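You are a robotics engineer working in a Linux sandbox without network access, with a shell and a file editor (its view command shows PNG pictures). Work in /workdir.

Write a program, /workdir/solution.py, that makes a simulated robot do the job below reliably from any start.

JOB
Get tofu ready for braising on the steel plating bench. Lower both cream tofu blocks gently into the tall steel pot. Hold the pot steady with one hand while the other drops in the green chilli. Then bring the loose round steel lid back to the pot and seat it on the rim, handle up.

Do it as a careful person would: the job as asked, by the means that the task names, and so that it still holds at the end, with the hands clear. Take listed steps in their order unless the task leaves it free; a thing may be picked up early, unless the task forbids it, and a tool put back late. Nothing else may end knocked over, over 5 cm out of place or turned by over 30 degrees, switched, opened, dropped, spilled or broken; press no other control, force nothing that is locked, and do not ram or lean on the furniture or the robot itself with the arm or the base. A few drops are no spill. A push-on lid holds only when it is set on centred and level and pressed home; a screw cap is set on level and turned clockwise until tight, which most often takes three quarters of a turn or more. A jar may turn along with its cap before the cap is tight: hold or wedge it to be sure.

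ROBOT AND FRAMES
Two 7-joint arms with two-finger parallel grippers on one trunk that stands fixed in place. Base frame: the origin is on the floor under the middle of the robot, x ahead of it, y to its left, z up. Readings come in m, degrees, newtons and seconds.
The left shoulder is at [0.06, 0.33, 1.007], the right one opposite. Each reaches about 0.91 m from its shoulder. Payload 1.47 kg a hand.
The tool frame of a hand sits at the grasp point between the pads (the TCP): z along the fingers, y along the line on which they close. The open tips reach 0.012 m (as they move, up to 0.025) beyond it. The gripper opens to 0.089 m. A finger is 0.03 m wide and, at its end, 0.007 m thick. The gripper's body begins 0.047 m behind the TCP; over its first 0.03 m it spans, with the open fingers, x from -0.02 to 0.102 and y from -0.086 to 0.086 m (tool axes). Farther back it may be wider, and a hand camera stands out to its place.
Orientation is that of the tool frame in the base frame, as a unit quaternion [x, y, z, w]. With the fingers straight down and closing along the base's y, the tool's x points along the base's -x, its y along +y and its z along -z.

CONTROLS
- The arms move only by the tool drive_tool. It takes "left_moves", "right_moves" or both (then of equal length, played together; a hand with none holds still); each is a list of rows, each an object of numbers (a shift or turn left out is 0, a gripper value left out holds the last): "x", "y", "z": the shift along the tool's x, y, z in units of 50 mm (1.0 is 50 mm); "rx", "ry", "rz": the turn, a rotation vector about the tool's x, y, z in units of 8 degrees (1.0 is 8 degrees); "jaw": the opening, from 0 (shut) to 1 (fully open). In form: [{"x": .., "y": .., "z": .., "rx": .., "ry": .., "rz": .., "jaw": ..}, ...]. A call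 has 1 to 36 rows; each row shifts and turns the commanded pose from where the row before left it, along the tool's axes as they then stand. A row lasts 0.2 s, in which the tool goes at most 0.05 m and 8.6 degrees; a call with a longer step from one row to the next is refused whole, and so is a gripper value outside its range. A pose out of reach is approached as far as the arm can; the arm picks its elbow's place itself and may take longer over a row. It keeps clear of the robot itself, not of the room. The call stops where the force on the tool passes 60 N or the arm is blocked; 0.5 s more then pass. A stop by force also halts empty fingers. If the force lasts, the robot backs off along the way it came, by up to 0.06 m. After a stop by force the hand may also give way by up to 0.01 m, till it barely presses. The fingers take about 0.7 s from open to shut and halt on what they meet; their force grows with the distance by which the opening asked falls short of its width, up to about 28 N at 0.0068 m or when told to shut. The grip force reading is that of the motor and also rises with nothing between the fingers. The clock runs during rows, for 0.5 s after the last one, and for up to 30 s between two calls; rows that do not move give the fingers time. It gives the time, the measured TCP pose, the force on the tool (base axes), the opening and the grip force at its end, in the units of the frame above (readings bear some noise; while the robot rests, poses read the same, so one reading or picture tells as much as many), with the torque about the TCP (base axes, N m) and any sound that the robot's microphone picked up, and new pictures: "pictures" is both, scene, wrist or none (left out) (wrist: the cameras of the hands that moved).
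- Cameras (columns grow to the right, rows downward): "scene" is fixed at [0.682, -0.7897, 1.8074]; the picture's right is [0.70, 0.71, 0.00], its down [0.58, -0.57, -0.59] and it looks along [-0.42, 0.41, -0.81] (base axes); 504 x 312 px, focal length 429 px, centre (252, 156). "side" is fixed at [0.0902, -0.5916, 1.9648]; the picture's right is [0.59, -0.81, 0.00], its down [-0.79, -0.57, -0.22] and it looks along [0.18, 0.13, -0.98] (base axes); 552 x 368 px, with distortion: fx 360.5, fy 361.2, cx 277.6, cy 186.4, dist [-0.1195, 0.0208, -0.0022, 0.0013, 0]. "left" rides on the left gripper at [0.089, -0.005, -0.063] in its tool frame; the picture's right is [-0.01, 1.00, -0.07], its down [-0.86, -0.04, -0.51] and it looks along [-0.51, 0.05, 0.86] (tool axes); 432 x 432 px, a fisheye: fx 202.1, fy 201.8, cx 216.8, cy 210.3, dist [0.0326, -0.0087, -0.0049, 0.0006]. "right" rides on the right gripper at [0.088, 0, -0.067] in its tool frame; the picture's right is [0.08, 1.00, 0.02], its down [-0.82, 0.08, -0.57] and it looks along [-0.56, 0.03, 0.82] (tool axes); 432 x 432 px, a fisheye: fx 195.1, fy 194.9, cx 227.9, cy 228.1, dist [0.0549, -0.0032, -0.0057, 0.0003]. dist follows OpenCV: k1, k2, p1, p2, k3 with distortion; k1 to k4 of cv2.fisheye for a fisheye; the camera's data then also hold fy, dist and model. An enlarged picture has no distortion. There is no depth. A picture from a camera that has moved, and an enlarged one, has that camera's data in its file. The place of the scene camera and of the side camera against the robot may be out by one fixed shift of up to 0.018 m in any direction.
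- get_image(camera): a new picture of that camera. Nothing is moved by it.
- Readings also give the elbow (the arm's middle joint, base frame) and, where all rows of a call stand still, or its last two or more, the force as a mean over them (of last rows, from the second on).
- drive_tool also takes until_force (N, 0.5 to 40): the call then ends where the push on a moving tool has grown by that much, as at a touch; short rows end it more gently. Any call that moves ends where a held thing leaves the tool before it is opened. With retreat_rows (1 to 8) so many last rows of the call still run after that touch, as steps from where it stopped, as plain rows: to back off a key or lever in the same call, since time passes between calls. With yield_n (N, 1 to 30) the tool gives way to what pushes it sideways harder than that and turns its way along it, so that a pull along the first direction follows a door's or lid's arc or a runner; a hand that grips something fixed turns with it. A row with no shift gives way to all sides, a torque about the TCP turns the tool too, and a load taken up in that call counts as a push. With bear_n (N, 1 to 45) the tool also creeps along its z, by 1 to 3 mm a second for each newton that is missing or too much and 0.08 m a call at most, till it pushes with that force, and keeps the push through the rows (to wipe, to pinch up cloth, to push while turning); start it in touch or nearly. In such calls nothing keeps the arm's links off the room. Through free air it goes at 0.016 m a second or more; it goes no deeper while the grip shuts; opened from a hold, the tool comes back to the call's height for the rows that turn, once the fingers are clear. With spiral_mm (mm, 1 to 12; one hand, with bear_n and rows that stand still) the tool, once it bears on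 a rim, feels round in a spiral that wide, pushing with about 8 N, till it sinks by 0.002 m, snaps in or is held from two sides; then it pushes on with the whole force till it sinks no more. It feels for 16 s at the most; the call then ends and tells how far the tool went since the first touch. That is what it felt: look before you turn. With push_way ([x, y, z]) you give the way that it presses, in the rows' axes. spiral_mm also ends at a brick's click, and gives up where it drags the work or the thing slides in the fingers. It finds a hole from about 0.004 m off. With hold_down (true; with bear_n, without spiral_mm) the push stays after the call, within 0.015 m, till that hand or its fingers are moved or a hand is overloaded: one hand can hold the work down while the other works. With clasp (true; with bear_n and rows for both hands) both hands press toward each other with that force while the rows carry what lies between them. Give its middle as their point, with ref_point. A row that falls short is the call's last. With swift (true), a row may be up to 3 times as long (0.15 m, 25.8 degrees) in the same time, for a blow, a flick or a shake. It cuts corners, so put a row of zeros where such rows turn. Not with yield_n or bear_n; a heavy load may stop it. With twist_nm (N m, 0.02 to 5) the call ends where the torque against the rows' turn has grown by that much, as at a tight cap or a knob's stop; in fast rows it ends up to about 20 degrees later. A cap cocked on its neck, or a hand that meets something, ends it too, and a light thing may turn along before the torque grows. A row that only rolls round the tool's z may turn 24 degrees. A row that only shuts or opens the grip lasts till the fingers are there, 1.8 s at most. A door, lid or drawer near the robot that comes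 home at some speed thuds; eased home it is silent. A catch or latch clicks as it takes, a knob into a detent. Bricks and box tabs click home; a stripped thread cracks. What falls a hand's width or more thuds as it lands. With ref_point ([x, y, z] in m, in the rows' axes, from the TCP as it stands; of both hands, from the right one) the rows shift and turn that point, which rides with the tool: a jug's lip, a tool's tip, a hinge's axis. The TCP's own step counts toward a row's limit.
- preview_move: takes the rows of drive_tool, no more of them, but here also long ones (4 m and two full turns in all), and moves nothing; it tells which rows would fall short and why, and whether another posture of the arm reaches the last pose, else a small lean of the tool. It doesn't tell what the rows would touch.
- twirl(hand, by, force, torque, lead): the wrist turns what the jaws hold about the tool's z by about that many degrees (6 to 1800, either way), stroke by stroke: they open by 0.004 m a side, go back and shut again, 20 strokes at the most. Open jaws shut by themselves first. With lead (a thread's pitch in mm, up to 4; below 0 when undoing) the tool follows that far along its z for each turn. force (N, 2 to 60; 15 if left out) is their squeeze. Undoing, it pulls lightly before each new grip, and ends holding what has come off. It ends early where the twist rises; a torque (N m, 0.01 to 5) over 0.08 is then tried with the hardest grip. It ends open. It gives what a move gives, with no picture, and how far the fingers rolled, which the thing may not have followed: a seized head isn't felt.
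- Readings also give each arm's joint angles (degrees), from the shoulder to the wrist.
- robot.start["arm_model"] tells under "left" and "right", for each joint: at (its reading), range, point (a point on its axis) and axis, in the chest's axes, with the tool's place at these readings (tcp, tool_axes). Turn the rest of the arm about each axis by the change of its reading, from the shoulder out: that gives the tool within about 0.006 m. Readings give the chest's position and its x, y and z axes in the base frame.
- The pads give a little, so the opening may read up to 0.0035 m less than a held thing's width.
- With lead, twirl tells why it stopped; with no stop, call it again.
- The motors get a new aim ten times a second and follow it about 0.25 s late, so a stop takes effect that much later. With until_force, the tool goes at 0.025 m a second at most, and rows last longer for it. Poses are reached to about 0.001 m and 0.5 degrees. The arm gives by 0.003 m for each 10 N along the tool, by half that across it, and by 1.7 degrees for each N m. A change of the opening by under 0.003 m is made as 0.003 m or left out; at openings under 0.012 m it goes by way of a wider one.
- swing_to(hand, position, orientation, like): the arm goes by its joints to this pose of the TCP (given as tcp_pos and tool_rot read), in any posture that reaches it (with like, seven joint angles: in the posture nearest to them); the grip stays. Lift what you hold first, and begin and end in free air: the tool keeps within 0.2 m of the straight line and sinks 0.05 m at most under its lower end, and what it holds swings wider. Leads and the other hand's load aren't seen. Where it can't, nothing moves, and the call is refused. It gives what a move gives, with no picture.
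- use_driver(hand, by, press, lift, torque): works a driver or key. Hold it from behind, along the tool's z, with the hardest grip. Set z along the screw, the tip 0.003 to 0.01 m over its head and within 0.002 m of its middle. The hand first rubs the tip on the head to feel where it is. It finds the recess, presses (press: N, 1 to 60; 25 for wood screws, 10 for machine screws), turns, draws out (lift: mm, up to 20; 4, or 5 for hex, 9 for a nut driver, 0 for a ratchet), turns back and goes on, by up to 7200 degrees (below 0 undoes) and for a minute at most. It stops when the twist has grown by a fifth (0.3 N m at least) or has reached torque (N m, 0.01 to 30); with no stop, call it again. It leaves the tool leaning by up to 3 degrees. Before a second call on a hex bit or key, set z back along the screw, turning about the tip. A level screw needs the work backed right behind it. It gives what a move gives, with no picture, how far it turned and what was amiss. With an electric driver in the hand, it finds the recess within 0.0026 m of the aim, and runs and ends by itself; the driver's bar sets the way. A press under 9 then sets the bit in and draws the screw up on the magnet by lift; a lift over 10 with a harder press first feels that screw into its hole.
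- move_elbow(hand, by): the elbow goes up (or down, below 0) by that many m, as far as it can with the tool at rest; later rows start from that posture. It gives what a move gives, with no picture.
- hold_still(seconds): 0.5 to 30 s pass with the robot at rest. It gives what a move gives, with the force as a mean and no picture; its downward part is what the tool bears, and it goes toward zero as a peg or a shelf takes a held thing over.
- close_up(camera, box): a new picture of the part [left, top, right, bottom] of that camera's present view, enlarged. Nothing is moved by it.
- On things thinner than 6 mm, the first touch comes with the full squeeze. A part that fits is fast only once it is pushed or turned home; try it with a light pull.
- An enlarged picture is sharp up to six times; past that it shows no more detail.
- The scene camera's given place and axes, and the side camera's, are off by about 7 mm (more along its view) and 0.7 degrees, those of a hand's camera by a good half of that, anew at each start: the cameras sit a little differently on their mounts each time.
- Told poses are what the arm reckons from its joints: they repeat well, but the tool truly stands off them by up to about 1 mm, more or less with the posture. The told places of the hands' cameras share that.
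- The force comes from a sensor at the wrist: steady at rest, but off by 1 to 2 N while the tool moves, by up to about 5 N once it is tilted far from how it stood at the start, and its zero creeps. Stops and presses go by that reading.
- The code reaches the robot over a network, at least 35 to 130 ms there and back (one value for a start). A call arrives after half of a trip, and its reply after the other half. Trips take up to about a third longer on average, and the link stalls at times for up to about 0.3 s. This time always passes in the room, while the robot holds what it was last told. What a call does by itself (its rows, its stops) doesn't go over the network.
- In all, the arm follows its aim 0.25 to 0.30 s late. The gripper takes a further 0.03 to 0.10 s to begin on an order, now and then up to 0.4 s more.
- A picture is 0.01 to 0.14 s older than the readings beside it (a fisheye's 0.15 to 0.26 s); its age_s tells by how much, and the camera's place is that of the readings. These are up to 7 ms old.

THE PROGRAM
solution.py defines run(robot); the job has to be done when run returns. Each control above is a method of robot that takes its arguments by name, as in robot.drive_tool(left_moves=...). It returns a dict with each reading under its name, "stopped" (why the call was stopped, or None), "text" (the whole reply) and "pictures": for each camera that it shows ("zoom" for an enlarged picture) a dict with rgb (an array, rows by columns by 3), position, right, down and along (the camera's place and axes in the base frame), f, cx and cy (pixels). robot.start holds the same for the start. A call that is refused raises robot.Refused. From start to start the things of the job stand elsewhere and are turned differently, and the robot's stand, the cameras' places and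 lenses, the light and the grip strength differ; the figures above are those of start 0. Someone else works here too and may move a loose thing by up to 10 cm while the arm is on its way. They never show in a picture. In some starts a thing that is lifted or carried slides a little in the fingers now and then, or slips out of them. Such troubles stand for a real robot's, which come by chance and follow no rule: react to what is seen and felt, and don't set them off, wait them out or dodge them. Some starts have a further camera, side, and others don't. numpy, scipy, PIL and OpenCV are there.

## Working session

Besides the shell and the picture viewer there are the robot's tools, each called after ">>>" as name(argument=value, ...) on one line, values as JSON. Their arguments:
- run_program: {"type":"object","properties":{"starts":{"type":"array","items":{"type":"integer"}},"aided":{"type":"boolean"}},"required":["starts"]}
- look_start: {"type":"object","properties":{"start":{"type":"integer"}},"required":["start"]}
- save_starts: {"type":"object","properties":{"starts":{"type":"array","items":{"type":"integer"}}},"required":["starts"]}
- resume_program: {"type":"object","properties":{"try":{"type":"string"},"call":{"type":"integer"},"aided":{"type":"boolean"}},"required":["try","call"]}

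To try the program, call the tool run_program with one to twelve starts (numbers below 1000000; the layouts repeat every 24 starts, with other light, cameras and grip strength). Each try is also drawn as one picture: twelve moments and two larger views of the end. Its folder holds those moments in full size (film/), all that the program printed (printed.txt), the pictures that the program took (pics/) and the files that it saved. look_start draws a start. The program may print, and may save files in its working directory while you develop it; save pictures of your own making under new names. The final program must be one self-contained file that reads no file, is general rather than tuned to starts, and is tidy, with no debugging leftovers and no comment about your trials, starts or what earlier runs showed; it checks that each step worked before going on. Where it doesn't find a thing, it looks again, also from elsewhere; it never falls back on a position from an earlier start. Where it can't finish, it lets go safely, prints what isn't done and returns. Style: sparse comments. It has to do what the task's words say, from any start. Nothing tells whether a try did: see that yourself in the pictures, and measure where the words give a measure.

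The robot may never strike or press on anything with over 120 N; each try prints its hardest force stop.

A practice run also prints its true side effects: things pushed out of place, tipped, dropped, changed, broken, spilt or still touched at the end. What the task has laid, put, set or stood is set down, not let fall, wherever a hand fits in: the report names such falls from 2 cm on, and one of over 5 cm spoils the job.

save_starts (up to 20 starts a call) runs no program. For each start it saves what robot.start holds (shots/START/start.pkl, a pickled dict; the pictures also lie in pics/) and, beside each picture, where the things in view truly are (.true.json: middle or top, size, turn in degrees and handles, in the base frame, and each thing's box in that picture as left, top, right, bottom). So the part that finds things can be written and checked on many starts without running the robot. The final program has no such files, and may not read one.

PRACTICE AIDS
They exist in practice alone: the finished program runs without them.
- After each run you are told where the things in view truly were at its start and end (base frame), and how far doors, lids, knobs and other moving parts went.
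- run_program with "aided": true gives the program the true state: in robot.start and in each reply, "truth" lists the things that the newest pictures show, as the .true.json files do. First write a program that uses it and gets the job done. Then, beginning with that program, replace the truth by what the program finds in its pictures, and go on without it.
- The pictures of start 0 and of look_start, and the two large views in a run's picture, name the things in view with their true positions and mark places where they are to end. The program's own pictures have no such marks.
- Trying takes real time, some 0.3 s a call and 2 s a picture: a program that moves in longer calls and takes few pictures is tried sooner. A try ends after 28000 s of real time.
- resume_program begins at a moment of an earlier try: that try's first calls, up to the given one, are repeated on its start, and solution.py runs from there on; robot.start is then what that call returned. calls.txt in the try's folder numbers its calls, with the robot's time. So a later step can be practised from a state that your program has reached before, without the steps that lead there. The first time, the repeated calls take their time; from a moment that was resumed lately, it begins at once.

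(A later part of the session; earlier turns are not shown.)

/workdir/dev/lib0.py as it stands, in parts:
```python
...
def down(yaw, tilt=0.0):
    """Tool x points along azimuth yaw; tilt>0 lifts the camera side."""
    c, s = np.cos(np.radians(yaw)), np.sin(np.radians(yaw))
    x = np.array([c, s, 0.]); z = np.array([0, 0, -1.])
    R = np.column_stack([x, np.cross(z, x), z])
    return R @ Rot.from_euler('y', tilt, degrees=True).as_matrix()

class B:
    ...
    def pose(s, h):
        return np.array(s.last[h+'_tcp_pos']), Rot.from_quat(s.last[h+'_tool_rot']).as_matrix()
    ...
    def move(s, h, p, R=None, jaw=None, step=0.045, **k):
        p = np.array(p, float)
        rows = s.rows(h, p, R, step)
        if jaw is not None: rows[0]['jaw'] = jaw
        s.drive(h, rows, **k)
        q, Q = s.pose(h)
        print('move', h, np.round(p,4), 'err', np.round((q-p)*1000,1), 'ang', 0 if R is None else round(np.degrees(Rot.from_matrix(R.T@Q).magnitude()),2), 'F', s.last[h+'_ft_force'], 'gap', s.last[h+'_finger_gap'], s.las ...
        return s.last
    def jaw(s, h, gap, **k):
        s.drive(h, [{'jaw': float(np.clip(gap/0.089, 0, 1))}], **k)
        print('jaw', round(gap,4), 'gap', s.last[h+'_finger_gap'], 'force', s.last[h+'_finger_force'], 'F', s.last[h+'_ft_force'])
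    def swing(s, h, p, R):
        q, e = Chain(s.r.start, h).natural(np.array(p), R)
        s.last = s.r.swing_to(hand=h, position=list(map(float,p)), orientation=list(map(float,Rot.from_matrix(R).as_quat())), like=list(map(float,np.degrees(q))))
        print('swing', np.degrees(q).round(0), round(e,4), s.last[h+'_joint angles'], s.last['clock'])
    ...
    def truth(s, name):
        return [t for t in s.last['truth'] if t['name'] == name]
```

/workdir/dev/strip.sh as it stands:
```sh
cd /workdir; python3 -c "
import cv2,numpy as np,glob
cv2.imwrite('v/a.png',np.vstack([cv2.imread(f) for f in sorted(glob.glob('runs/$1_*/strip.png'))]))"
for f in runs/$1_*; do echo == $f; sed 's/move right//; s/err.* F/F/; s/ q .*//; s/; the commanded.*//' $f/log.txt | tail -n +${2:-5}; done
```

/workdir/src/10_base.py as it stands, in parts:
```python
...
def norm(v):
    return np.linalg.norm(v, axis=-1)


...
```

>>> run_program(starts=[1,17,19], aided=true)

```text
start 1: the program ran to its end; ended at 66 s after 39 calls; force stops 0; side effects: tongs/arm is still touched; picture: runs/017_start1/film.png
truly, at the start (base frame, m): tofu block middle [0.534, -0.345, 0.827]; soup pot middle [0.403, -0.518, 0.902], turned 144.0 degrees; tofu block middle [0.629, -0.252, 0.827]; chilli middle [0.536, -0.165, 0.822], turned -124.0 degrees; pot lid middle [0.159, -0.637, 0.832], turned 115.0 degrees
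truly, at the end (base frame, m): tofu block middle [0.518, -0.355, 0.827]; soup pot middle [0.403, -0.518, 0.902], turned 144.0 degrees; tofu block middle [0.63, -0.248, 0.827]; chilli middle [0.536, -0.165, 0.822], turned -124.0 degrees; pot lid middle [0.159, -0.637, 0.832], turned 115.0 degrees; tongs middle [0.705, -0.292, 0.828], turned -174.0 degrees; side plate middle [0.527, -0.257, 0.658], turned -160.0 degrees; induction plate heat dial middle [0.652, -0.466, 0.849], turned to 210.0 degrees (shut 210.0, open 0.0); side plate middle [0.527, -0.258, 0.647], turned 117.0 degrees; side plate middle [0.527, -0.258, 0.636], turned 105.0 degrees; side plate middle [0.528, -0.258, 0.625], turned -138.0 degrees; sizzle board middle [0.944, -0.115, 0.848], turned 154.0 degrees; sizzle board middle [0.944, -0.115, 0.872], turned 154.0 degrees; sizzle board middle [0.945, -0.114, 0.824], turned 154.0 degrees; sizzle board middle [0.944, -0.114, 0.896], turned 154.0 degrees; side plate middle [0.762, -0.002, 0.847], turned -151.0 degrees
truly, parts that move: induction plate heat dial turns from 210 (shut) to 0 (open) degrees: 210 at the start, 210 to 210 on the way, 210 at the end

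start 17: the program ran to its end; ended at 71 s after 39 calls; force stops 0; side effects: tongs/arm is still touched; picture: runs/017_start17/film.png
truly, at the start (base frame, m): tofu block middle [0.521, -0.342, 0.841]; soup pot middle [0.424, -0.532, 0.916], turned 113.0 degrees; tofu block middle [0.615, -0.251, 0.841]; chilli middle [0.301, -0.364, 0.836], turned 3.0 degrees; pot lid middle [0.115, -0.644, 0.846], turned 74.0 degrees
truly, at the end (base frame, m): tofu block middle [0.484, -0.382, 0.841]; soup pot middle [0.424, -0.532, 0.916], turned 113.0 degrees; tofu block middle [0.611, -0.259, 0.842]; chilli middle [0.301, -0.364, 0.836], turned 3.0 degrees; pot lid middle [0.115, -0.644, 0.846], turned 74.0 degrees; tongs middle [0.716, -0.266, 0.843], turned -145.0 degrees; induction plate heat dial middle [0.638, -0.464, 0.862], turned to 210.0 degrees (shut 210.0, open 0.0); side plate middle [0.749, 0.007, 0.85], turned -98.0 degrees; side plate middle [0.749, 0.008, 0.861], turned 120.0 degrees; side plate middle [0.75, 0.007, 0.839], turned 115.0 degrees; sizzle board middle [0.935, -0.117, 0.862], turned 154.0 degrees; sizzle board middle [0.935, -0.117, 0.886], turned 153.0 degrees; sizzle board middle [0.935, -0.116, 0.838], turned 153.0 degrees; sizzle board middle [0.935, -0.116, 0.91], turned 153.0 degrees; sizzle board middle [0.936, -0.117, 0.934], turned 154.0 degrees; sizzle board middle [0.71, -0.074, 0.624], turned -102.0 degrees
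truly, parts that move: induction plate heat dial turns from 210 (shut) to 0 (open) degrees: 210 at the start, 210 to 210 on the way, 210 at the end

start 19: the program ran to its end; ended at 70 s after 40 calls; force stops 0; side effects: tongs/arm is still touched; picture: runs/017_start19/film.png
truly, at the start (base frame, m): tofu block middle [0.5, -0.433, 0.83]; soup pot middle [0.415, -0.613, 0.905], turned 104.0 degrees; tofu block middle [0.597, -0.347, 0.831]; chilli middle [0.292, -0.469, 0.825], turned 42.0 degrees; pot lid middle [0.081, -0.67, 0.835], turned -156.0 degrees
truly, at the end (base frame, m): tofu block middle [0.5, -0.433, 0.83]; soup pot middle [0.415, -0.613, 0.905], turned 104.0 degrees; tofu block middle [0.592, -0.347, 0.831]; chilli middle [0.292, -0.469, 0.825], turned 42.0 degrees; pot lid middle [0.081, -0.67, 0.835], turned -156.0 degrees; tongs middle [0.697, -0.378, 0.831], turned 176.0 degrees; side plate middle [0.506, -0.349, 0.661], turned -135.0 degrees; induction plate heat dial middle [0.61, -0.56, 0.852], turned to 210.0 degrees (shut 210.0, open 0.0); side plate middle [0.506, -0.351, 0.65], turned 141.0 degrees; side plate middle [0.506, -0.35, 0.639], turned 130.0 degrees; side plate middle [0.507, -0.35, 0.628], turned -114.0 degrees; side plate middle [0.506, -0.35, 0.617], turned -87.0 degrees; side plate middle [0.505, -0.35, 0.606], turned 52.0 degrees; side plate middle [0.762, -0.066, 0.839], turned -69.0 degrees; side plate middle [0.762, -0.066, 0.85], turned 149.0 degrees; side plate middle [0.505, -0.35, 0.595], turned 92.0 degrees
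truly, parts that move: induction plate heat dial turns from 210 (shut) to 0 (open) degrees: 210 at the start, 210 to 210 on the way, 210 at the end
```

```bash
cd /workdir && bash dev/strip.sh 017 1; grep -h "left" runs/017_*/full.txt | cut -c1-150
```

```text
== runs/017_start1
[('tofu', [0.521, -0.247, 0.827]), ('tong', [0.596, -0.292, 0.827])]
5: pull 4.1 pin 1.8 | 10: pull 4.3 pin 2.5 | 15: pull 3.8 pin 1.7 | [('tofu', [0.535, -0.247, 0.827]), ('tong', [0.61, -0.291, 0.828])]
20: pull 3.1 pin 1.6 | 25: pull 3.0 pin 1.4 | 30: pull 3.3 pin 1.4 | [('tofu', [0.55, -0.247, 0.827]), ('tong', [0.625, -0.292, 0.828])]
35: pull 3.3 pin 1.2 | 40: pull 3.0 pin 1.0 | 45: pull 3.2 pin 1.0 | 50: pull 0.3 pin 0.0 | [('tofu', [0.571, -0.247, 0.828]), ('tong', [0.647, -0.292, 0.829])]
55: pull 0.4 pin 0.2 | 60: pull 0.4 pin 0.1 | 65: pull 0.1 pin -0.1 | 70: pull 0.3 pin 0.0 | 75: pull -0.1 pin 0.0 | 80: pull 0.2 pin -0.1 | [('tofu', [0.599, -0.248, 0.828]), ('tong', [0.675, -0.293, 0.828])]
85: pull -0.1 pin 0.1 | 90: pull 0.1 pin 0.0 | 95: pull -0.1 pin 0.0 | 100: pull -0.2 pin 0.0 | 105: pull 0.2 pin 0.0 | 110: pull -0.4 pin 0.0 | [('tofu', [0.63, -0.248, 0.827]), ('tong', [0.705, -0.292, 0.828])]
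== runs/017_start17
[('tofu', [0.521, -0.309, 0.84]), ('tong', [0.619, -0.319, 0.842])]
5: pull 0.7 pin 3.2 | 10: pull 1.2 pin 3.5 | 15: pull 1.6 pin 3.2 | [('tofu', [0.527, -0.305, 0.841]), ('tong', [0.631, -0.313, 0.843])]
20: pull 1.9 pin 3.2 | 25: pull 1.6 pin 3.1 | 30: pull 1.6 pin 2.8 | [('tofu', [0.537, -0.3, 0.841]), ('tong', [0.645, -0.305, 0.843])]
35: pull 2.1 pin 3.0 | 40: pull 2.5 pin 2.6 | 45: pull 0.8 pin 1.7 | 50: pull 1.1 pin 1.3 | [('tofu', [0.553, -0.292, 0.842]), ('tong', [0.662, -0.296, 0.843])]
55: pull 0.4 pin 0.6 | 60: pull -0.6 pin 0.3 | 65: pull -0.2 pin 0.2 | 70: pull -0.3 pin 0.1 | 75: pull -0.1 pin 0.1 | 80: pull -0.3 pin 0.1 | [('tofu', [0.584, -0.273, 0.842]), ('tong', [0.689, -0.281, 0.843])]
85: pull -0.2 pin 0.2 | 90: pull -0.4 pin 0.1 | 95: pull -0.2 pin 0.3 | 100: pull -0.3 pin 0.1 | 105: pull -0.3 pin 0.2 | 110: pull -0.2 pin 0.1 | [('tofu', [0.611, -0.259, 0.842]), ('tong', [0.716, -0.266, 0.843])]
== runs/017_start19
[('tofu', [0.49, -0.328, 0.831]), ('tong', [0.589, -0.358, 0.83])]
5: pull 2.5 pin 1.6 | 10: pull 2.4 pin 2.8 | 15: pull 2.9 pin 1.9 | [('tofu', [0.499, -0.329, 0.831]), ('tong', [0.603, -0.36, 0.831])]
20: pull -0.0 pin 0.2 | 25: pull -0.4 pin -0.5 | 30: pull 0.6 pin -0.5 | [('tofu', [0.514, -0.332, 0.831]), ('tong', [0.618, -0.363, 0.831])]
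35: pull -0.2 pin -0.5 | 40: pull 0.8 pin -0.6 | 45: pull -0.1 pin -0.6 | 50: pull -0.2 pin -0.5 | [('tofu', [0.534, -0.336, 0.831]), ('tong', [0.638, -0.366, 0.831])]
55: pull -0.0 pin -0.6 | 60: pull 0.3 pin -0.6 | 65: pull -0.1 pin -0.6 | 70: pull -0.1 pin -0.5 | 75: pull -0.0 pin -0.5 | 80: pull -0.1 pin -0.6 | [('tofu', [0.563, -0.342, 0.831]), ('tong', [0.668, -0.372, 0.831])]
85: pull 0.0 pin -0.6 | 90: pull -0.0 pin -0.5 | 95: pull 0.1 pin -0.5 | 100: pull 0.3 pin -0.5 | 105: pull -0.1 pin -0.5 | 110: pull -0.2 pin -0.5 | [('tofu', [0.592, -0.347, 0.831]), ('tong', [0.697, -0.378, 0.831])]
move left [ 0.4059 -0.0983  0.8967] err [ 0.2 -0.5  0.2] ang 0.18 F [-0.3, 0.3, 0.0] gap 0.0888 0.0 q [-76, -14, 128, 143, 0, -16, 16]
move left [ 0.5059 -0.2383  0.8917] err [0.7 0.5 0. ] ang 0.35 F [0.2, -0.2, 0.2] gap 0.018 0.1 q [-112, -36, 161, 103, -8, -1, 23]
  STOPPED stopped in row 27 (left hand): the force on the tool changed by as much as was asked; the commanded pose now lies on the row's line, as far 
move left [ 0.5059 -0.2383  0.8517] err [ 0.2 -0.1 19.4] ang 0.24 F [-0.4, -0.2, 1.8] gap 0.018 0.1 q [-112, -38, 161, 103, -7, -4, 23]
move left [ 0.4052 -0.1513  0.9107] err [ 1.1  0.4 -0.7] ang 0.15 F [0.2, 0.0, 0.2] gap 0.0888 0.0 q [-78, -18, 131, 134, -7, -10, 25]
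move left [ 0.5052 -0.2913  0.9057] err [-1.9  3.4  0. ] ang 0.07 F [0.3, 0.3, -0.1] gap 0.018 0.0 q [-110, -41, 161, 91, -5, 5, 22]
  STOPPED stopped in row 35 (left hand): the force on the tool changed by as much as was asked; the commanded pose now lies on the row's line, as far 
move left [ 0.5052 -0.2913  0.8657] err [ 1.1  0.3 14.3] ang 0.34 F [-0.3, 0.0, 3.1] gap 0.018 0.4 q [-110, -44, 161, 90, -4, 2, 22]
move left [ 0.3758 -0.1743  0.9007] err [ 0.1 -0.1  1.7] ang 0.24 F [0.3, -0.1, -0.5] gap 0.0888 0.0 q [-68, -23, 126, 133, -2, -9, 28]
move left [ 0.4758 -0.3143  0.8957] err [-28.4  39.6   1.3] ang 0.16 F [0.1, 0.0, -0.4] gap 0.0176 0.1 q [-96, -37, 151, 103, -2, 0, 26]
  STOPPED stopped in row 8 (left hand): the force on the tool changed by as much as was asked; the commanded pose now lies on the row's line, as far a
move left [ 0.4758 -0.3143  0.8557] err [-10.4  12.3  18. ] ang 0.18 F [-0.9, 1.2, 1.7] gap 0.0176 0.2 q [-100, -44, 154, 94, 0, 1, 26]
```

View /workdir/v/a.png

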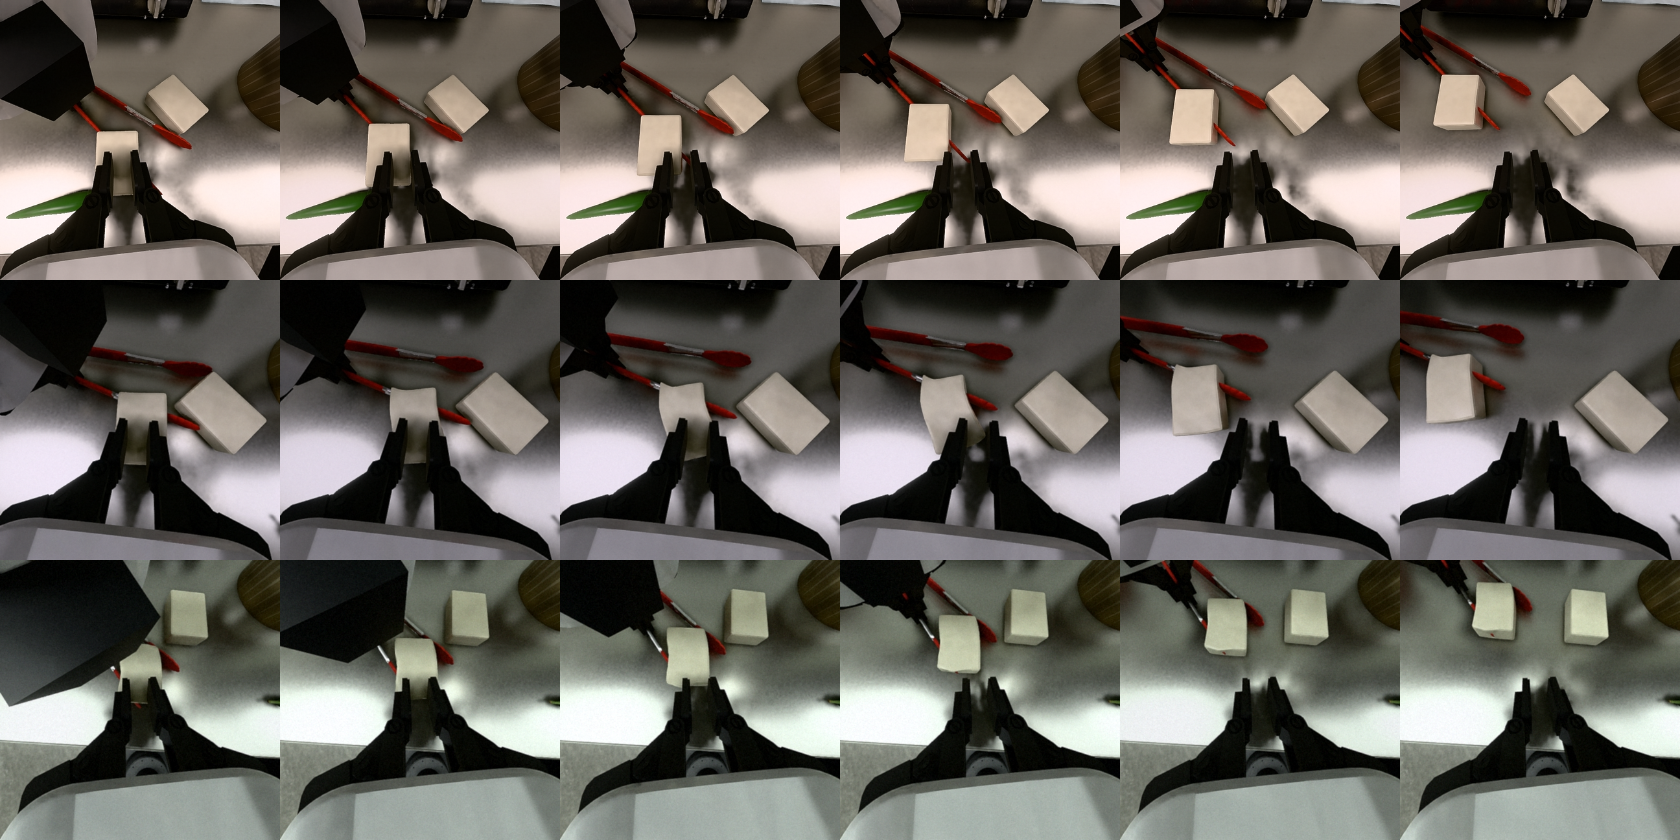

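```bash
cd /workdir
cat > dev/e11.py <<'E'
import sys
def axes(t):
    c = np.array(t['corners']); a = c[1]-c[0]; e = c[2]-c[1]
    if np.linalg.norm(a) < np.linalg.norm(e): a, e = e, a
    yaw = np.degrees(np.arctan2(a[1], a[0]))
    return yaw+180 if np.cos(np.radians(yaw+45)) < 0 else yaw
SPEC={(0.612,-0.323):(0.0388,0.0156,53,0.108),(0.629,-0.252):(0.0356,0.0244,41,0.106),(0.615,-0.251):(0.0364,0.0244,71,0.095),(0.597,-0.347):(-0.0084,0.022,31,0.04),(0.657,-0.239):(0.002,0.0244,61,0.05)}
def run(robot):
    sys.stdout=open('full.txt','w'); log=open('log.txt','w')
    b = B(robot); h='right'
    pot = b.truth('soup pot')[0]; tofus = sorted(b.truth('tofu block'), key=lambda t: np.linalg.norm(np.array(t['centre'])-pot['centre']))
    bench = pot['foot_top_z'][0]
    b.swing('left', [0.45, 0.25, 1.15], down(-20,20))
    t=tofus[0]; R=down(axes(t)); c=np.array(t['centre'])+[0,0,0.014]+(0.012*R[:,0] if pot['centre'][1]>-0.4 else 0)
    if pot['centre'][1]>-0.4: R=Rot.from_rotvec(R[:,0]*-0.2).as_matrix()@R
    b.swing(h,c+[0,0,0.25],R); b.jaw(h,0.06); b.move(h,c,R); b.jaw(h,0.044); b.move(h,c+[0,0,0.2],R); b.move(h,np.array(pot['centre'])+[0,0,0.13],R); b.jaw(h,0.06)
    t = tofus[1]; yaw = axes(t); ctr = np.array(t['centre'])
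    ex,ey,ang,deep=SPEC[min(SPEC,key=lambda k:np.linalg.norm(ctr[:2]-k))]
    entry=ctr+ex*down(yaw)[:,0]+ey*down(yaw+90)[:,0]; u=down(yaw+ang)[:,0]
    R = down(yaw+ang,5); back=0.045
    tip=entry+back*u; tip[2]=bench+0.004; tcp=tip-0.025*R[:,2]
    b.move(h, [tcp[0]-0.05, tcp[1], 1.05], R); b.jaw(h,0.02)
    P=[]
    def snap(c):
        r=robot.close_up(camera=c,box=[76,90,356,370]); P.append(r['pictures']['zoom']['rgb']); print([(t['name'][:4],t['centre']) for t in r['truth'] if t['name'][:2]=='to'][-2:],file=log)
    b.move(h, tcp+[0,0,0.04], R)
    b.move(h, tcp, R, step=0.003, until_force=3)
    b.jaw(h,0)
    A=35; u=down(A)[:,0]; R=down(A,0); tcp=np.array([0.635,-0.215 if pot['centre'][1]<-0.4 else -0.18,bench+0.030])
    b.move(h, tcp, R, step=0.01)
    RL=down(-30,35)
    pl=tcp+(0.215-deep-back)*u+0.008*down(A-90)[:,0]; pl[2]=bench+0.024; pl=pl-RL@[-0.016,0,0.025]
    b.jaw('left',0.0)
    b.move('left', pl+[-0.02,0.08,0.04], RL)
    b.move('left', pl+[0,0,0.02], RL)
    b.move('left', pl-[0,0,0.02], RL, step=0.002, until_force=25); snap('left')
    b.jaw(h,0.014)
    for d in np.arange(0.01,back+deep+0.001,0.005):
        b.move(h, tcp-d*u, R, step=0.001)
        print('%.0f: %.1f/%.0f |'%(d*1000,np.dot(b.last['right_ft_force'],u),b.last['left_ft_force'][2]),end=' ',file=log)
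        if round(d*1000) in (30,50,80,110,135): 
            P.append(robot.close_up(camera='left',box=[216,110,416,310])['pictures']['zoom']['rgb'])
    snap('left')
    cv2.imwrite('strip.png',np.hstack([cv2.resize(p,(280,280)) for p in (P+[P[-1]]*3)[:6]])[...,::-1]); log.close()
E
cat dev/lib0.py dev/kin0.py dev/e11.py > solution.py
```

```text
(no output)
```

>>> run_program(starts=[1,17,19], aided=true)

```text
start 1: the program ran to its end; ended at 502 s after 98 calls; force stops 0; side effects: tongs was pushed out of place; picture: runs/018_start1/film.png
truly, at the start (base frame, m): tofu block middle [0.534, -0.345, 0.827]; soup pot middle [0.403, -0.518, 0.902], turned 144.0 degrees; tofu block middle [0.629, -0.252, 0.827]; chilli middle [0.536, -0.165, 0.822], turned -124.0 degrees; pot lid middle [0.159, -0.637, 0.832], turned 115.0 degrees
truly, at the end (base frame, m): tofu block middle [0.405, -0.517, 0.833]; soup pot middle [0.403, -0.518, 0.902], turned 144.0 degrees; tofu block middle [0.56, -0.274, 0.827]; chilli middle [0.536, -0.165, 0.822], turned -124.0 degrees; pot lid middle [0.159, -0.637, 0.832], turned 115.0 degrees; tongs middle [0.647, -0.268, 0.827], turned -139.0 degrees; side plate middle [0.762, -0.002, 0.847], turned -151.0 degrees; side plate middle [0.762, -0.002, 0.836], turned -9.0 degrees; side plate middle [0.763, -0.001, 0.825], turned -156.0 degrees; side plate middle [0.527, -0.257, 0.658], turned -160.0 degrees; side plate middle [0.527, -0.258, 0.647], turned 117.0 degrees; induction plate heat dial middle [0.652, -0.466, 0.849], turned to 210.0 degrees (shut 210.0, open 0.0); side plate middle [0.527, -0.258, 0.636], turned 105.0 degrees; side plate middle [0.528, -0.258, 0.625], turned -138.0 degrees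; sizzle board middle [0.944, -0.115, 0.872], turned 154.0 degrees; sizzle board middle [0.944, -0.114, 0.896], turned 154.0 degrees
truly, parts that move: induction plate heat dial turns from 210 (shut) to 0 (open) degrees: 210 at the start, 210 to 210 on the way, 210 at the end

start 17: the program ran to its end; ended at 384 s after 82 calls; force stops 2, the hardest at 60 N; side effects: tongs was pushed out of place; tofu is still touched; picture: runs/018_start17/film.png
truly, at the start (base frame, m): tofu block middle [0.521, -0.342, 0.841]; soup pot middle [0.424, -0.532, 0.916], turned 113.0 degrees; tofu block middle [0.615, -0.251, 0.841]; chilli middle [0.301, -0.364, 0.836], turned 3.0 degrees; pot lid middle [0.115, -0.644, 0.846], turned 74.0 degrees
truly, at the end (base frame, m): tofu block middle [0.423, -0.529, 0.847]; soup pot middle [0.424, -0.532, 0.916], turned 113.0 degrees; tofu block middle [0.481, -0.312, 0.841]; chilli middle [0.301, -0.364, 0.836], turned 3.0 degrees; pot lid middle [0.115, -0.644, 0.846], turned 74.0 degrees; tongs middle [0.581, -0.299, 0.841], turned -132.0 degrees; induction plate heat dial middle [0.638, -0.464, 0.862], turned to 210.0 degrees (shut 210.0, open 0.0); side plate middle [0.749, 0.008, 0.861], turned 120.0 degrees; side plate middle [0.749, 0.007, 0.85], turned -98.0 degrees; side plate middle [0.75, 0.007, 0.839], turned 115.0 degrees; sizzle board middle [0.71, -0.074, 0.624], turned -102.0 degrees; sizzle board middle [0.935, -0.117, 0.886], turned 153.0 degrees; sizzle board middle [0.935, -0.116, 0.91], turned 153.0 degrees; sizzle board middle [0.935, -0.117, 0.862], turned 154.0 degrees; sizzle board middle [0.936, -0.117, 0.934], turned 154.0 degrees; sizzle board middle [0.935, -0.116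, 0.838], turned 153.0 degrees
truly, parts that move: induction plate heat dial turns from 210 (shut) to 0 (open) degrees: 210 at the start, 210 to 210 on the way, 210 at the end

start 19: the program ran to its end; ended at 78 s after 40 calls; force stops 1, the hardest at 61 N; side effects: tongs was pushed out of place; tongs/arm is still touched; tofu is still touched; picture: runs/018_start19/film.png
truly, at the start (base frame, m): tofu block middle [0.5, -0.433, 0.83]; soup pot middle [0.415, -0.613, 0.905], turned 104.0 degrees; tofu block middle [0.597, -0.347, 0.831]; chilli middle [0.292, -0.469, 0.825], turned 42.0 degrees; pot lid middle [0.081, -0.67, 0.835], turned -156.0 degrees
truly, at the end (base frame, m): tofu block middle [0.411, -0.615, 0.836]; soup pot middle [0.415, -0.613, 0.905], turned 104.0 degrees; tofu block middle [0.552, -0.31, 0.831]; chilli middle [0.292, -0.469, 0.825], turned 42.0 degrees; pot lid middle [0.081, -0.67, 0.835], turned -156.0 degrees; tongs middle [0.641, -0.254, 0.83], turned -135.0 degrees; side plate middle [0.751, -0.04, 0.85], turned 148.0 degrees; side plate middle [0.751, -0.04, 0.839], turned -70.0 degrees; side plate middle [0.752, -0.039, 0.829], turned 144.0 degrees; sizzle board middle [0.944, -0.204, 0.899], turned 168.0 degrees; sizzle board middle [0.944, -0.205, 0.875], turned 168.0 degrees; sizzle board middle [0.945, -0.205, 0.923], turned 169.0 degrees; side plate middle [0.506, -0.349, 0.661], turned -135.0 degrees; sizzle board middle [0.944, -0.205, 0.851], turned 169.0 degrees; sizzle board middle [0.944, -0.204, 0.827], turned 168.0 degrees; side plate middle [0.506, -0.351, 0.65], turned 141.0 degrees
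truly, parts that move: induction plate heat dial turns from 210 (shut) to 0 (open) degrees: 210 at the start, 210 to 210 on the way, 210 at the end
```

```bash
cd /workdir && bash dev/strip.sh 018 1; grep -h "move left" runs/018_*/full.txt | cut -c1-150
```

```text
== runs/018_start1
[('tofu', [0.56, -0.274, 0.827]), ('tong', [0.647, -0.268, 0.827])]
10: -18.9/17 | 15: -19.0/17 | 20: -19.0/17 | 25: -19.0/17 | 30: -19.0/17 | 35: -19.1/17 | 40: -19.2/17 | 45: -20.0/17 | 50: -20.0/17 | 55: -20.1/17 | 60: -20.0/17 | 65: -20.2/17 | 70: -20.3/17 | 75: -20.3/17 | 80: -20.4/17 | 85: -20.3/17 | 90: -20.4/16 | 95: -20.4/16 | 100: -20.5/16 | 105: -20.5/16 | 110: -20.0/16 | 115: -20.2/16 | 120: -20.2/16 | 125: -20.1/16 | 130: -20.1/16 | 135: -20.2/16 | 140: -20.2/16 | 145: -20.4/16 | 150: -20.4/16 | [('tofu', [0.56, -0.274, 0.827]), ('tong', [0.647, -0.268, 0.827])]
== runs/018_start17
[('tofu', [0.558, -0.257, 0.841]), ('tong', [0.656, -0.259, 0.841])]
10: -11.9/14 | 15: -12.1/14 | 20: -12.2/15 | 25: -11.9/14 | 30: -11.8/14 | 35: -12.0/14 | 40: -12.0/14 | 45: -11.8/14 | 50: -11.8/14 | 55: -12.1/14 | 60: -12.2/14 | 65: -12.1/14 | 70: -11.8/14 | 75: -11.8/14 | 80: -12.0/14 | 85: -11.7/14 | 90: -11.6/14 | 95: -11.8/14 | 100: -11.8/14 | 105: -11.8/14 | 110: -12.1/14 | 115: -11.7/14 | 120: -12.4/14 | 125: 0.5/-1 | 130: 39.1/8 | 135: 3.4/-0 | 140: 18.9/4 | [('tofu', [0.481, -0.312, 0.841]), ('tong', [0.581, -0.299, 0.841])]
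== runs/018_start19
[('tofu', [0.609, -0.277, 0.831]), ('tong', [0.704, -0.233, 0.831])]
10: 8.9/2 | 15: 16.0/5 | 20: 20.7/7 | 25: 1.9/-0 | 30: 9.8/-1 | 35: 12.8/-2 | 40: 13.3/-2 | 45: 2.7/-1 | 50: 0.5/-1 | 55: 0.1/-1 | 60: 0.6/-0 | 65: 0.6/-1 | 70: 1.0/-1 | 75: 0.7/-1 | 80: 0.8/-0 | 85: 0.7/-0 | [('tofu', [0.552, -0.31, 0.831]), ('tong', [0.641, -0.254, 0.83])]
move left [ 0.6709 -0.1042  0.9057] err [ 0.8 -0.6  2.1] ang 0.1 F [-0.2, -0.6, 0.5] gap 0.0 15.8 q [28, 39, 8, 86, -20, 20, 20]
move left [ 0.6909 -0.1842  0.8857] err [ 9.1 19.   3.3] ang 1.19 F [2.8, 20.9, 4.6] gap 0.0 15.6 q [33, 53, 8, 64, -18, 28, 19]
move left [ 0.6909 -0.1842  0.8457] err [11.5 11.2 32.9] ang 2.39 F [7.3, 28.3, 17.1] gap 0.0 15.9 q [33, 56, 8, 61, -18, 27, 18]
move left [ 0.68   -0.0979  0.9197] err [1.4 1.6 0.1] ang 0.28 F [0.3, 0.1, -0.1] gap 0.0 18.6 q [27, 38, 8, 84, -18, 22, 17]
move left [ 0.7    -0.1779  0.8997] err [ 5.2 10.7  2.9] ang 0.97 F [-2.4, 16.2, 4.9] gap 0.0 18.6 q [33, 54, 7, 60, -17, 31, 18]
move left [ 0.7    -0.1779  0.8597] err [ 8.9  6.3 35.6] ang 2.26 F [1.3, 22.7, 18.4] gap 0.0 19.1 q [33, 56, 8, 59, -17, 29, 17]
move left [ 0.725  -0.0664  0.9087] err [0.8 1.9 0.1] ang 0.37 F [0.0, -0.5, 0.2] gap 0.0 22.5 q [24, 43, 8, 78, -12, 23, 8]
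move left [ 0.745  -0.1464  0.8887] err [2.7 4.9 3.9] ang 1.02 F [-5.8, 13.4, 4.5] gap 0.0 22.3 q [31, 61, 6, 50, -12, 33, 10]
move left [ 0.745  -0.1464  0.8487] err [ 6.   0.7 33.1] ang 4.27 F [-1.7, 0.9, -1.1] gap 0.0 22.6 q [29, 62, 9, 51, -11, 29, 9]
```

View /workdir/v/a.png

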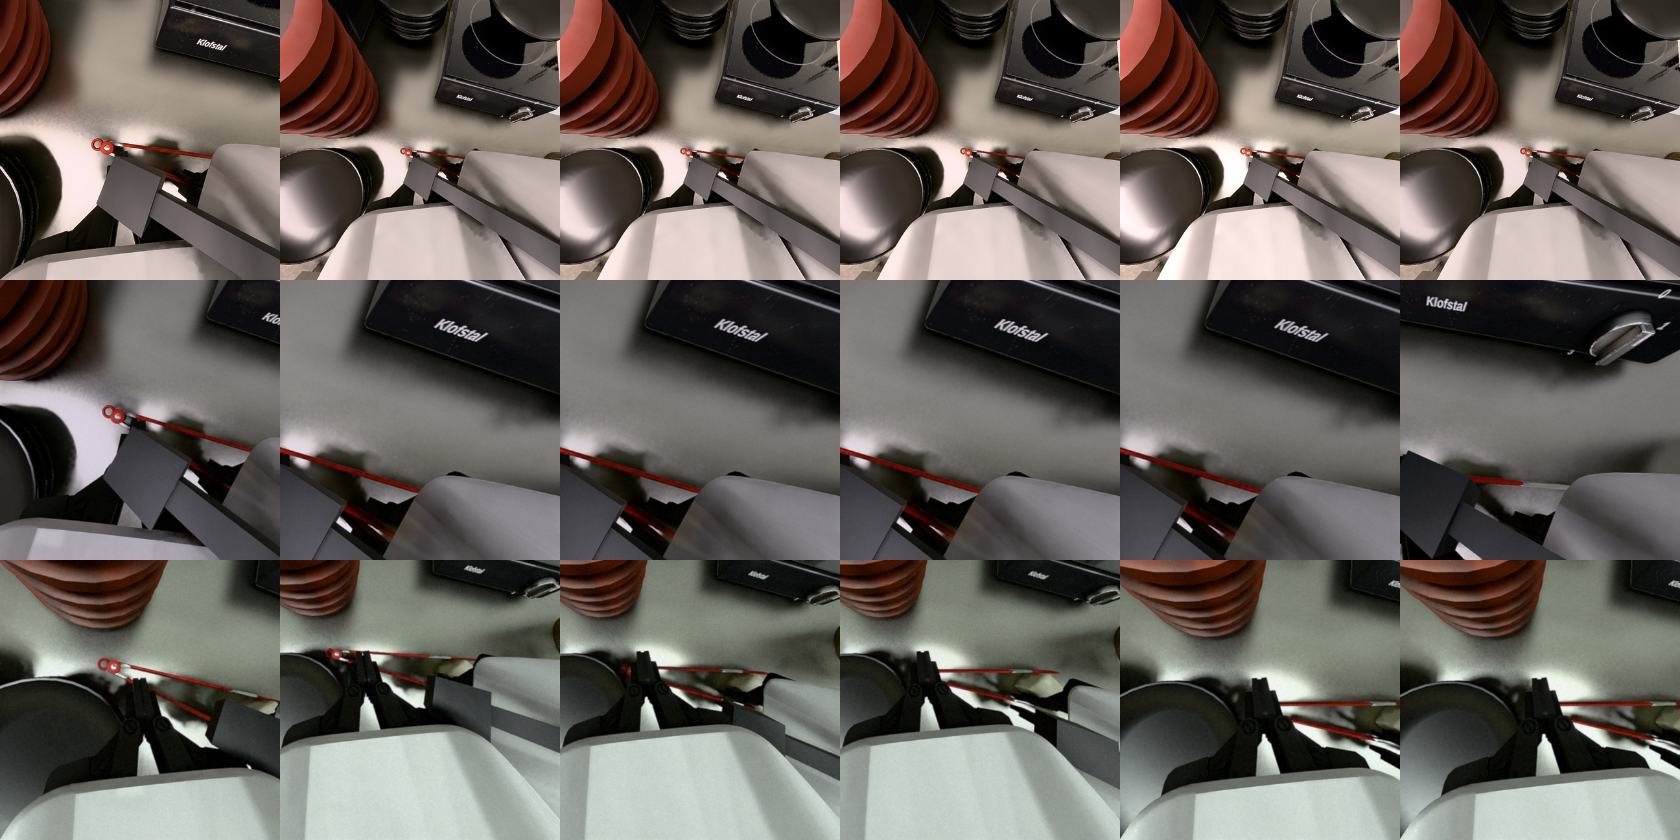

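```bash
cd /workdir
grep -n "" runs/018_start1/full.txt | sed -n 10,17p | cut -c1-90; sed -n 10,18p runs/018_start1/calls.txt; sed -n 13,16p runs/018_start17/calls.txt
cat > dev/e12.py <<'E'
import sys
def run(robot):
    sys.stdout=open('full.txt','w'); log=open('log.txt','w')
    b = B(robot); h='right'
    tcp,R=b.pose(h); bench=tcp[2]-0.030; A=35; u=down(A)[:,0]; back=0.045; deep=0.1
    P=[]
    def snap(c,box):
        r=robot.close_up(camera=c,box=box); P.append(r['pictures']['zoom']['rgb']); print([(t['name'][:4],t['centre']) for t in r['truth'] if t['name'][:2]=='to'][-2:],file=log)
    b.jaw(h,0.02); b.move(h,tcp+[0,0,0.06],R); b.move(h,tcp+[0,0,0.06],down(A-90)); R=down(A+180); b.move(h,tcp+[0,0,0.06],R); b.move(h,tcp,R,step=0.003,until_force=3)
    RL=down(-40,35)
    pl=tcp+(0.225-deep-back)*u+0.008*down(A-90)[:,0]; pl[2]=bench+0.024; pl=pl-RL@[-0.016,0,0.025]
    RL=Rot.from_rotvec(down(A+90)[:,0]*0.15).as_matrix()@RL
    b.jaw('left',0.0)
    b.move('left', pl+[-0.02,0.08,0.06], RL)
    b.move('left', pl+[0,0,0.02], RL,until_force=5)
    b.move('left', pl-[0,0,0.02], RL, step=0.002, until_force=30); snap('left',[116,110,416,410])
    b.jaw(h,0.014)
    for d in np.arange(0.02,back+deep+0.001,0.005):
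        b.move(h, tcp-d*u, R, step=0.001)
        f=np.dot(b.last['right_ft_force'],u)
        print('%.0f: %.1f/%.0f |'%(d*1000,f,b.last['left_ft_force'][2]),end=' ',file=log)
        if round(d*1000) in (30,45,60,90,135): snap(h,[76,70,356,350])
        if np.linalg.norm(b.pose(h)[0]-tcp+d*u)>0.012: break
    cv2.imwrite('strip.png',np.hstack([cv2.resize(p,(280,280)) for p in (P+[P[-1]]*5)[:6]])[...,::-1]); log.close()
E
cat dev/lib0.py dev/kin0.py dev/e12.py > solution.py
```

```text
10:jaw 0.02 gap 0.0204 force 0.0 F [-0.1, -0.7, -0.1]
11:move right [ 0.7146 -0.2584  0.8809] err [-0.3 -0.7 -0.7] ang 0.19 F [-0.1, -0.9, -0.4]
12:move right [ 0.7146 -0.2584  0.8409] err [ 0.4 -0.7  0.1] ang 0.19 F [0.1, -0.5, -0.1] 
13:jaw 0 gap 0.0039 force 20.0 F [0.3, -0.7, 0.2]
14:move right [ 0.635 -0.215  0.842] err [-0.3  0.6 -0. ] ang 0.61 F [0.5, -0.6, -0.2] gap
15:jaw 0.0 gap 0.0 force 15.9 F [0.1, 0.3, 0.1]
16:move left [ 0.6709 -0.1042  0.9057] err [ 0.8 -0.6  2.1] ang 0.1 F [-0.2, -0.6, 0.5] ga
17:move left [ 0.6909 -0.1842  0.8857] err [ 9.1 19.   3.3] ang 1.19 F [2.8, 20.9, 4.6] ga
10 20.5 s drive_tool
11 22.0 s drive_tool
12 25.4 s drive_tool
13 26.3 s drive_tool
14 28.9 s drive_tool
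15 30.3 s drive_tool
16 33.0 s drive_tool
17 34.0 s drive_tool
18 39.6 s drive_tool
13 24.0 s drive_tool
14 26.0 s drive_tool
15 27.4 s drive_tool
16 31.0 s drive_tool
```

>>> resume_program(try="018_start1", call=14, aided=true)

```text
start 1: the program ran to its end; ended at 64 s after 13 calls; force stops 0; side effects: tongs was pushed out of place; tongs is still touched; tongs/arm is still touched; picture: runs/019_start1/film.png
truly, at the start (base frame, m): tofu block middle [0.534, -0.345, 0.827]; soup pot middle [0.403, -0.518, 0.902], turned 144.0 degrees; tofu block middle [0.629, -0.252, 0.827]; chilli middle [0.536, -0.165, 0.822], turned -124.0 degrees; pot lid middle [0.159, -0.637, 0.832], turned 115.0 degrees
truly, at the end (base frame, m): tofu block middle [0.405, -0.517, 0.833]; soup pot middle [0.403, -0.518, 0.902], turned 144.0 degrees; tofu block middle [0.555, -0.231, 0.827]; chilli middle [0.536, -0.165, 0.822], turned -124.0 degrees; pot lid middle [0.159, -0.637, 0.832], turned 115.0 degrees; tongs middle [0.641, -0.235, 0.827], turned -147.0 degrees; side plate middle [0.762, -0.002, 0.847], turned -151.0 degrees; side plate middle [0.762, -0.002, 0.836], turned -9.0 degrees; side plate middle [0.763, -0.001, 0.825], turned -156.0 degrees; side plate middle [0.527, -0.257, 0.658], turned -160.0 degrees; side plate middle [0.527, -0.258, 0.647], turned 117.0 degrees; side plate middle [0.527, -0.258, 0.636], turned 105.0 degrees; side plate middle [0.528, -0.258, 0.625], turned -138.0 degrees; sizzle board middle [0.944, -0.115, 0.848], turned 154.0 degrees; sizzle board middle [0.944, -0.115, 0.872], turned 154.0 degrees; sizzle board middle [0.945, -0.114, 0.824], turned 154.0 degrees
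truly, parts that move: induction plate heat dial turns from 210 (shut) to 0 (open) degrees: 210 at the start, 210 to 210 on the way, 210 at the end
```

>>> resume_program(try="018_start17", call=14, aided=true)

```text
start 17: the program ran to its end; ended at 108 s after 42 calls; force stops 0; side effects: tongs was pushed out of place; tongs is still touched; tofu is still touched; picture: runs/020_start17/film.png
truly, at the start (base frame, m): tofu block middle [0.521, -0.342, 0.841]; soup pot middle [0.424, -0.532, 0.916], turned 113.0 degrees; tofu block middle [0.615, -0.251, 0.841]; chilli middle [0.301, -0.364, 0.836], turned 3.0 degrees; pot lid middle [0.115, -0.644, 0.846], turned 74.0 degrees
truly, at the end (base frame, m): tofu block middle [0.423, -0.529, 0.847]; soup pot middle [0.424, -0.532, 0.916], turned 113.0 degrees; tofu block middle [0.466, -0.321, 0.841]; chilli middle [0.301, -0.364, 0.836], turned 3.0 degrees; pot lid middle [0.115, -0.644, 0.846], turned 74.0 degrees; tongs middle [0.629, -0.263, 0.841], turned -139.0 degrees; side plate middle [0.749, 0.008, 0.861], turned 120.0 degrees; side plate middle [0.749, 0.007, 0.85], turned -98.0 degrees; side plate middle [0.75, 0.007, 0.839], turned 115.0 degrees; induction plate heat dial middle [0.638, -0.464, 0.862], turned to 210.0 degrees (shut 210.0, open 0.0); sizzle board middle [0.935, -0.117, 0.886], turned 153.0 degrees; sizzle board middle [0.935, -0.117, 0.862], turned 154.0 degrees; sizzle board middle [0.935, -0.116, 0.91], turned 153.0 degrees; sizzle board middle [0.935, -0.116, 0.838], turned 153.0 degrees; sizzle board middle [0.936, -0.117, 0.934], turned 154.0 degrees; sizzle board middle [0.71, -0.074, 0.624], turned -102.0 degrees
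truly, parts that move: induction plate heat dial turns from 210 (shut) to 0 (open) degrees: 210 at the start, 210 to 210 on the way, 210 at the end
```

```bash
cd /workdir && bash dev/strip.sh "0[12][09]_start[1]*/../0[12][09]" 1 2>/dev/null >/dev/null; python3 -c "
import cv2,numpy as np
cv2.imwrite('v/a.png',np.vstack([cv2.imread(f'runs/{f}/strip.png') for f in ('019_start1','020_start17')]))"; cat runs/019_start1/log.txt runs/020_start17/log.txt; grep -h "move left" runs/019_*/full.txt runs/020_*/full.txt | cut -c1-150
```

```text
[('tofu', [0.561, -0.259, 0.827]), ('tong', [0.646, -0.252, 0.827])]
20: 12.9/18 | 25: 0.2/11 | [('tofu', [0.558, -0.247, 0.841]), ('tong', [0.657, -0.248, 0.841])]
20: -2.5/15 | 25: 1.8/15 | 30: 0.0/15 | [('tofu', [0.558, -0.242, 0.841]), ('tong', [0.657, -0.246, 0.841])]
35: 1.0/15 | 40: 2.5/15 | 45: 4.1/15 | [('tofu', [0.552, -0.248, 0.841]), ('tong', [0.657, -0.247, 0.841])]
50: 5.9/15 | 55: 4.7/15 | 60: 4.7/15 | [('tofu', [0.54, -0.257, 0.841]), ('tong', [0.657, -0.248, 0.841])]
65: 6.7/15 | 70: 8.9/15 | 75: 10.0/15 | 80: 10.3/15 | 85: 11.2/15 | 90: 12.5/16 | [('tofu', [0.518, -0.276, 0.841]), ('tong', [0.654, -0.253, 0.841])]
95: 7.6/14 | 100: 9.0/14 | 105: 11.8/14 | 110: 15.1/14 | 115: 17.7/15 | 120: 19.7/15 | 125: 12.8/15 | 130: 14.8/15 | 135: 17.9/15 | [('tofu', [0.484, -0.302, 0.842]), ('tong', [0.623, -0.27, 0.841])]
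140: 19.4/16 | 145: 1.7/14 | move left [ 0.684  -0.0944  0.9257] err [ 0.7 -0.3  2.1] ang 0.28 F [-0.4, -0.3, 0.6] gap 0.0 17.3 q [23, 39, 11, 80, 9, 28, -13]
move left [ 0.704  -0.1744  0.8857] err [-4.9 21.8 10.8] ang 0.4 F [-1.2, 0.8, 0.5] gap 0.0 17.9 q [30, 52, 9, 64, 6, 31, -8]
move left [ 0.704  -0.1744  0.8457] err [ 3.5  4.4 17.5] ang 3.16 F [-9.5, 15.9, 16.0] gap 0.0 17.8 q [30, 58, 10, 60, 6, 26, -10]
move left [ 0.684  -0.0955  0.94  ] err [0.5 0.8 2.2] ang 0.49 F [0.1, 0.0, 0.3] gap 0.0 18.8 q [23, 39, 11, 79, 8, 30, -12]
move left [ 0.704  -0.1755  0.9   ] err [-5.2 21.5 10.3] ang 0.24 F [0.1, -0.2, -0.1] gap 0.0 17.8 q [30, 51, 9, 63, 5, 33, -7]
move left [ 0.704  -0.1755  0.86  ] err [ 2.7  4.4 17.3] ang 2.84 F [-12.2, 16.8, 17.1] gap 0.0 17.7 q [30, 57, 10, 59, 5, 28, -9]
```

View /workdir/v/a.png

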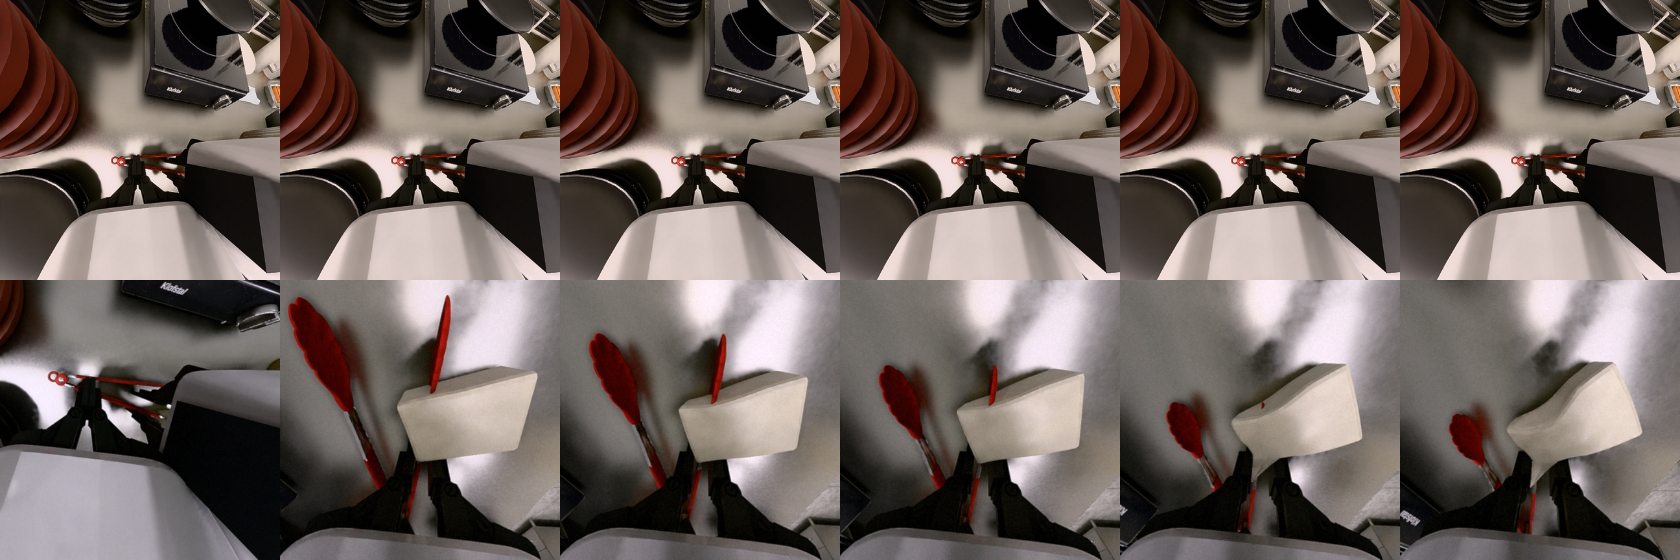

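```bash
cd /workdir && python3 - <<'E'
import re,numpy as np,cv2,glob
u=np.array([np.cos(.611),np.sin(.611),0]); n=np.array([-u[1],u[0],0])
for l in open('runs/020_start17/full.txt').readlines()[-26:]:
    F=np.array(eval(re.search(r'F (\[.*?\])',l).group(1))); print('%.0f,%.0f,%.0f'%(F@u,F@n,F[2]),l.split('gap')[1].split()[1],end=' | ')
im=cv2.imread('runs/020_start17/film.png'); print(im.shape)
cv2.imwrite('v/a.png',im[-500:])
E
```

```text
-3,-7,-1 1.2 | 2,-4,1 1.6 | 0,-0,0 0.1 | 1,1,-1 0.5 | 2,1,-1 1.0 | 4,2,0 0.8 | 6,2,1 1.5 | 5,2,1 1.4 | 5,2,1 1.6 | 7,1,1 1.7 | 9,0,1 2.5 | 10,1,2 2.8 | 10,1,1 3.0 | 11,1,1 3.3 | 12,-1,1 3.8 | 8,-1,0 2.9 | 9,-1,0 3.0 | 12,0,-0 3.4 | 15,-1,0 4.7 | 18,-1,0 5.2 | 20,-2,-0 5.4 | 13,-1,1 5.0 | 15,-2,0 4.9 | 18,-2,-0 5.5 | 19,-2,-0 6.2 | 2,-1,1 3.6 | (1000, 1280, 3)
```

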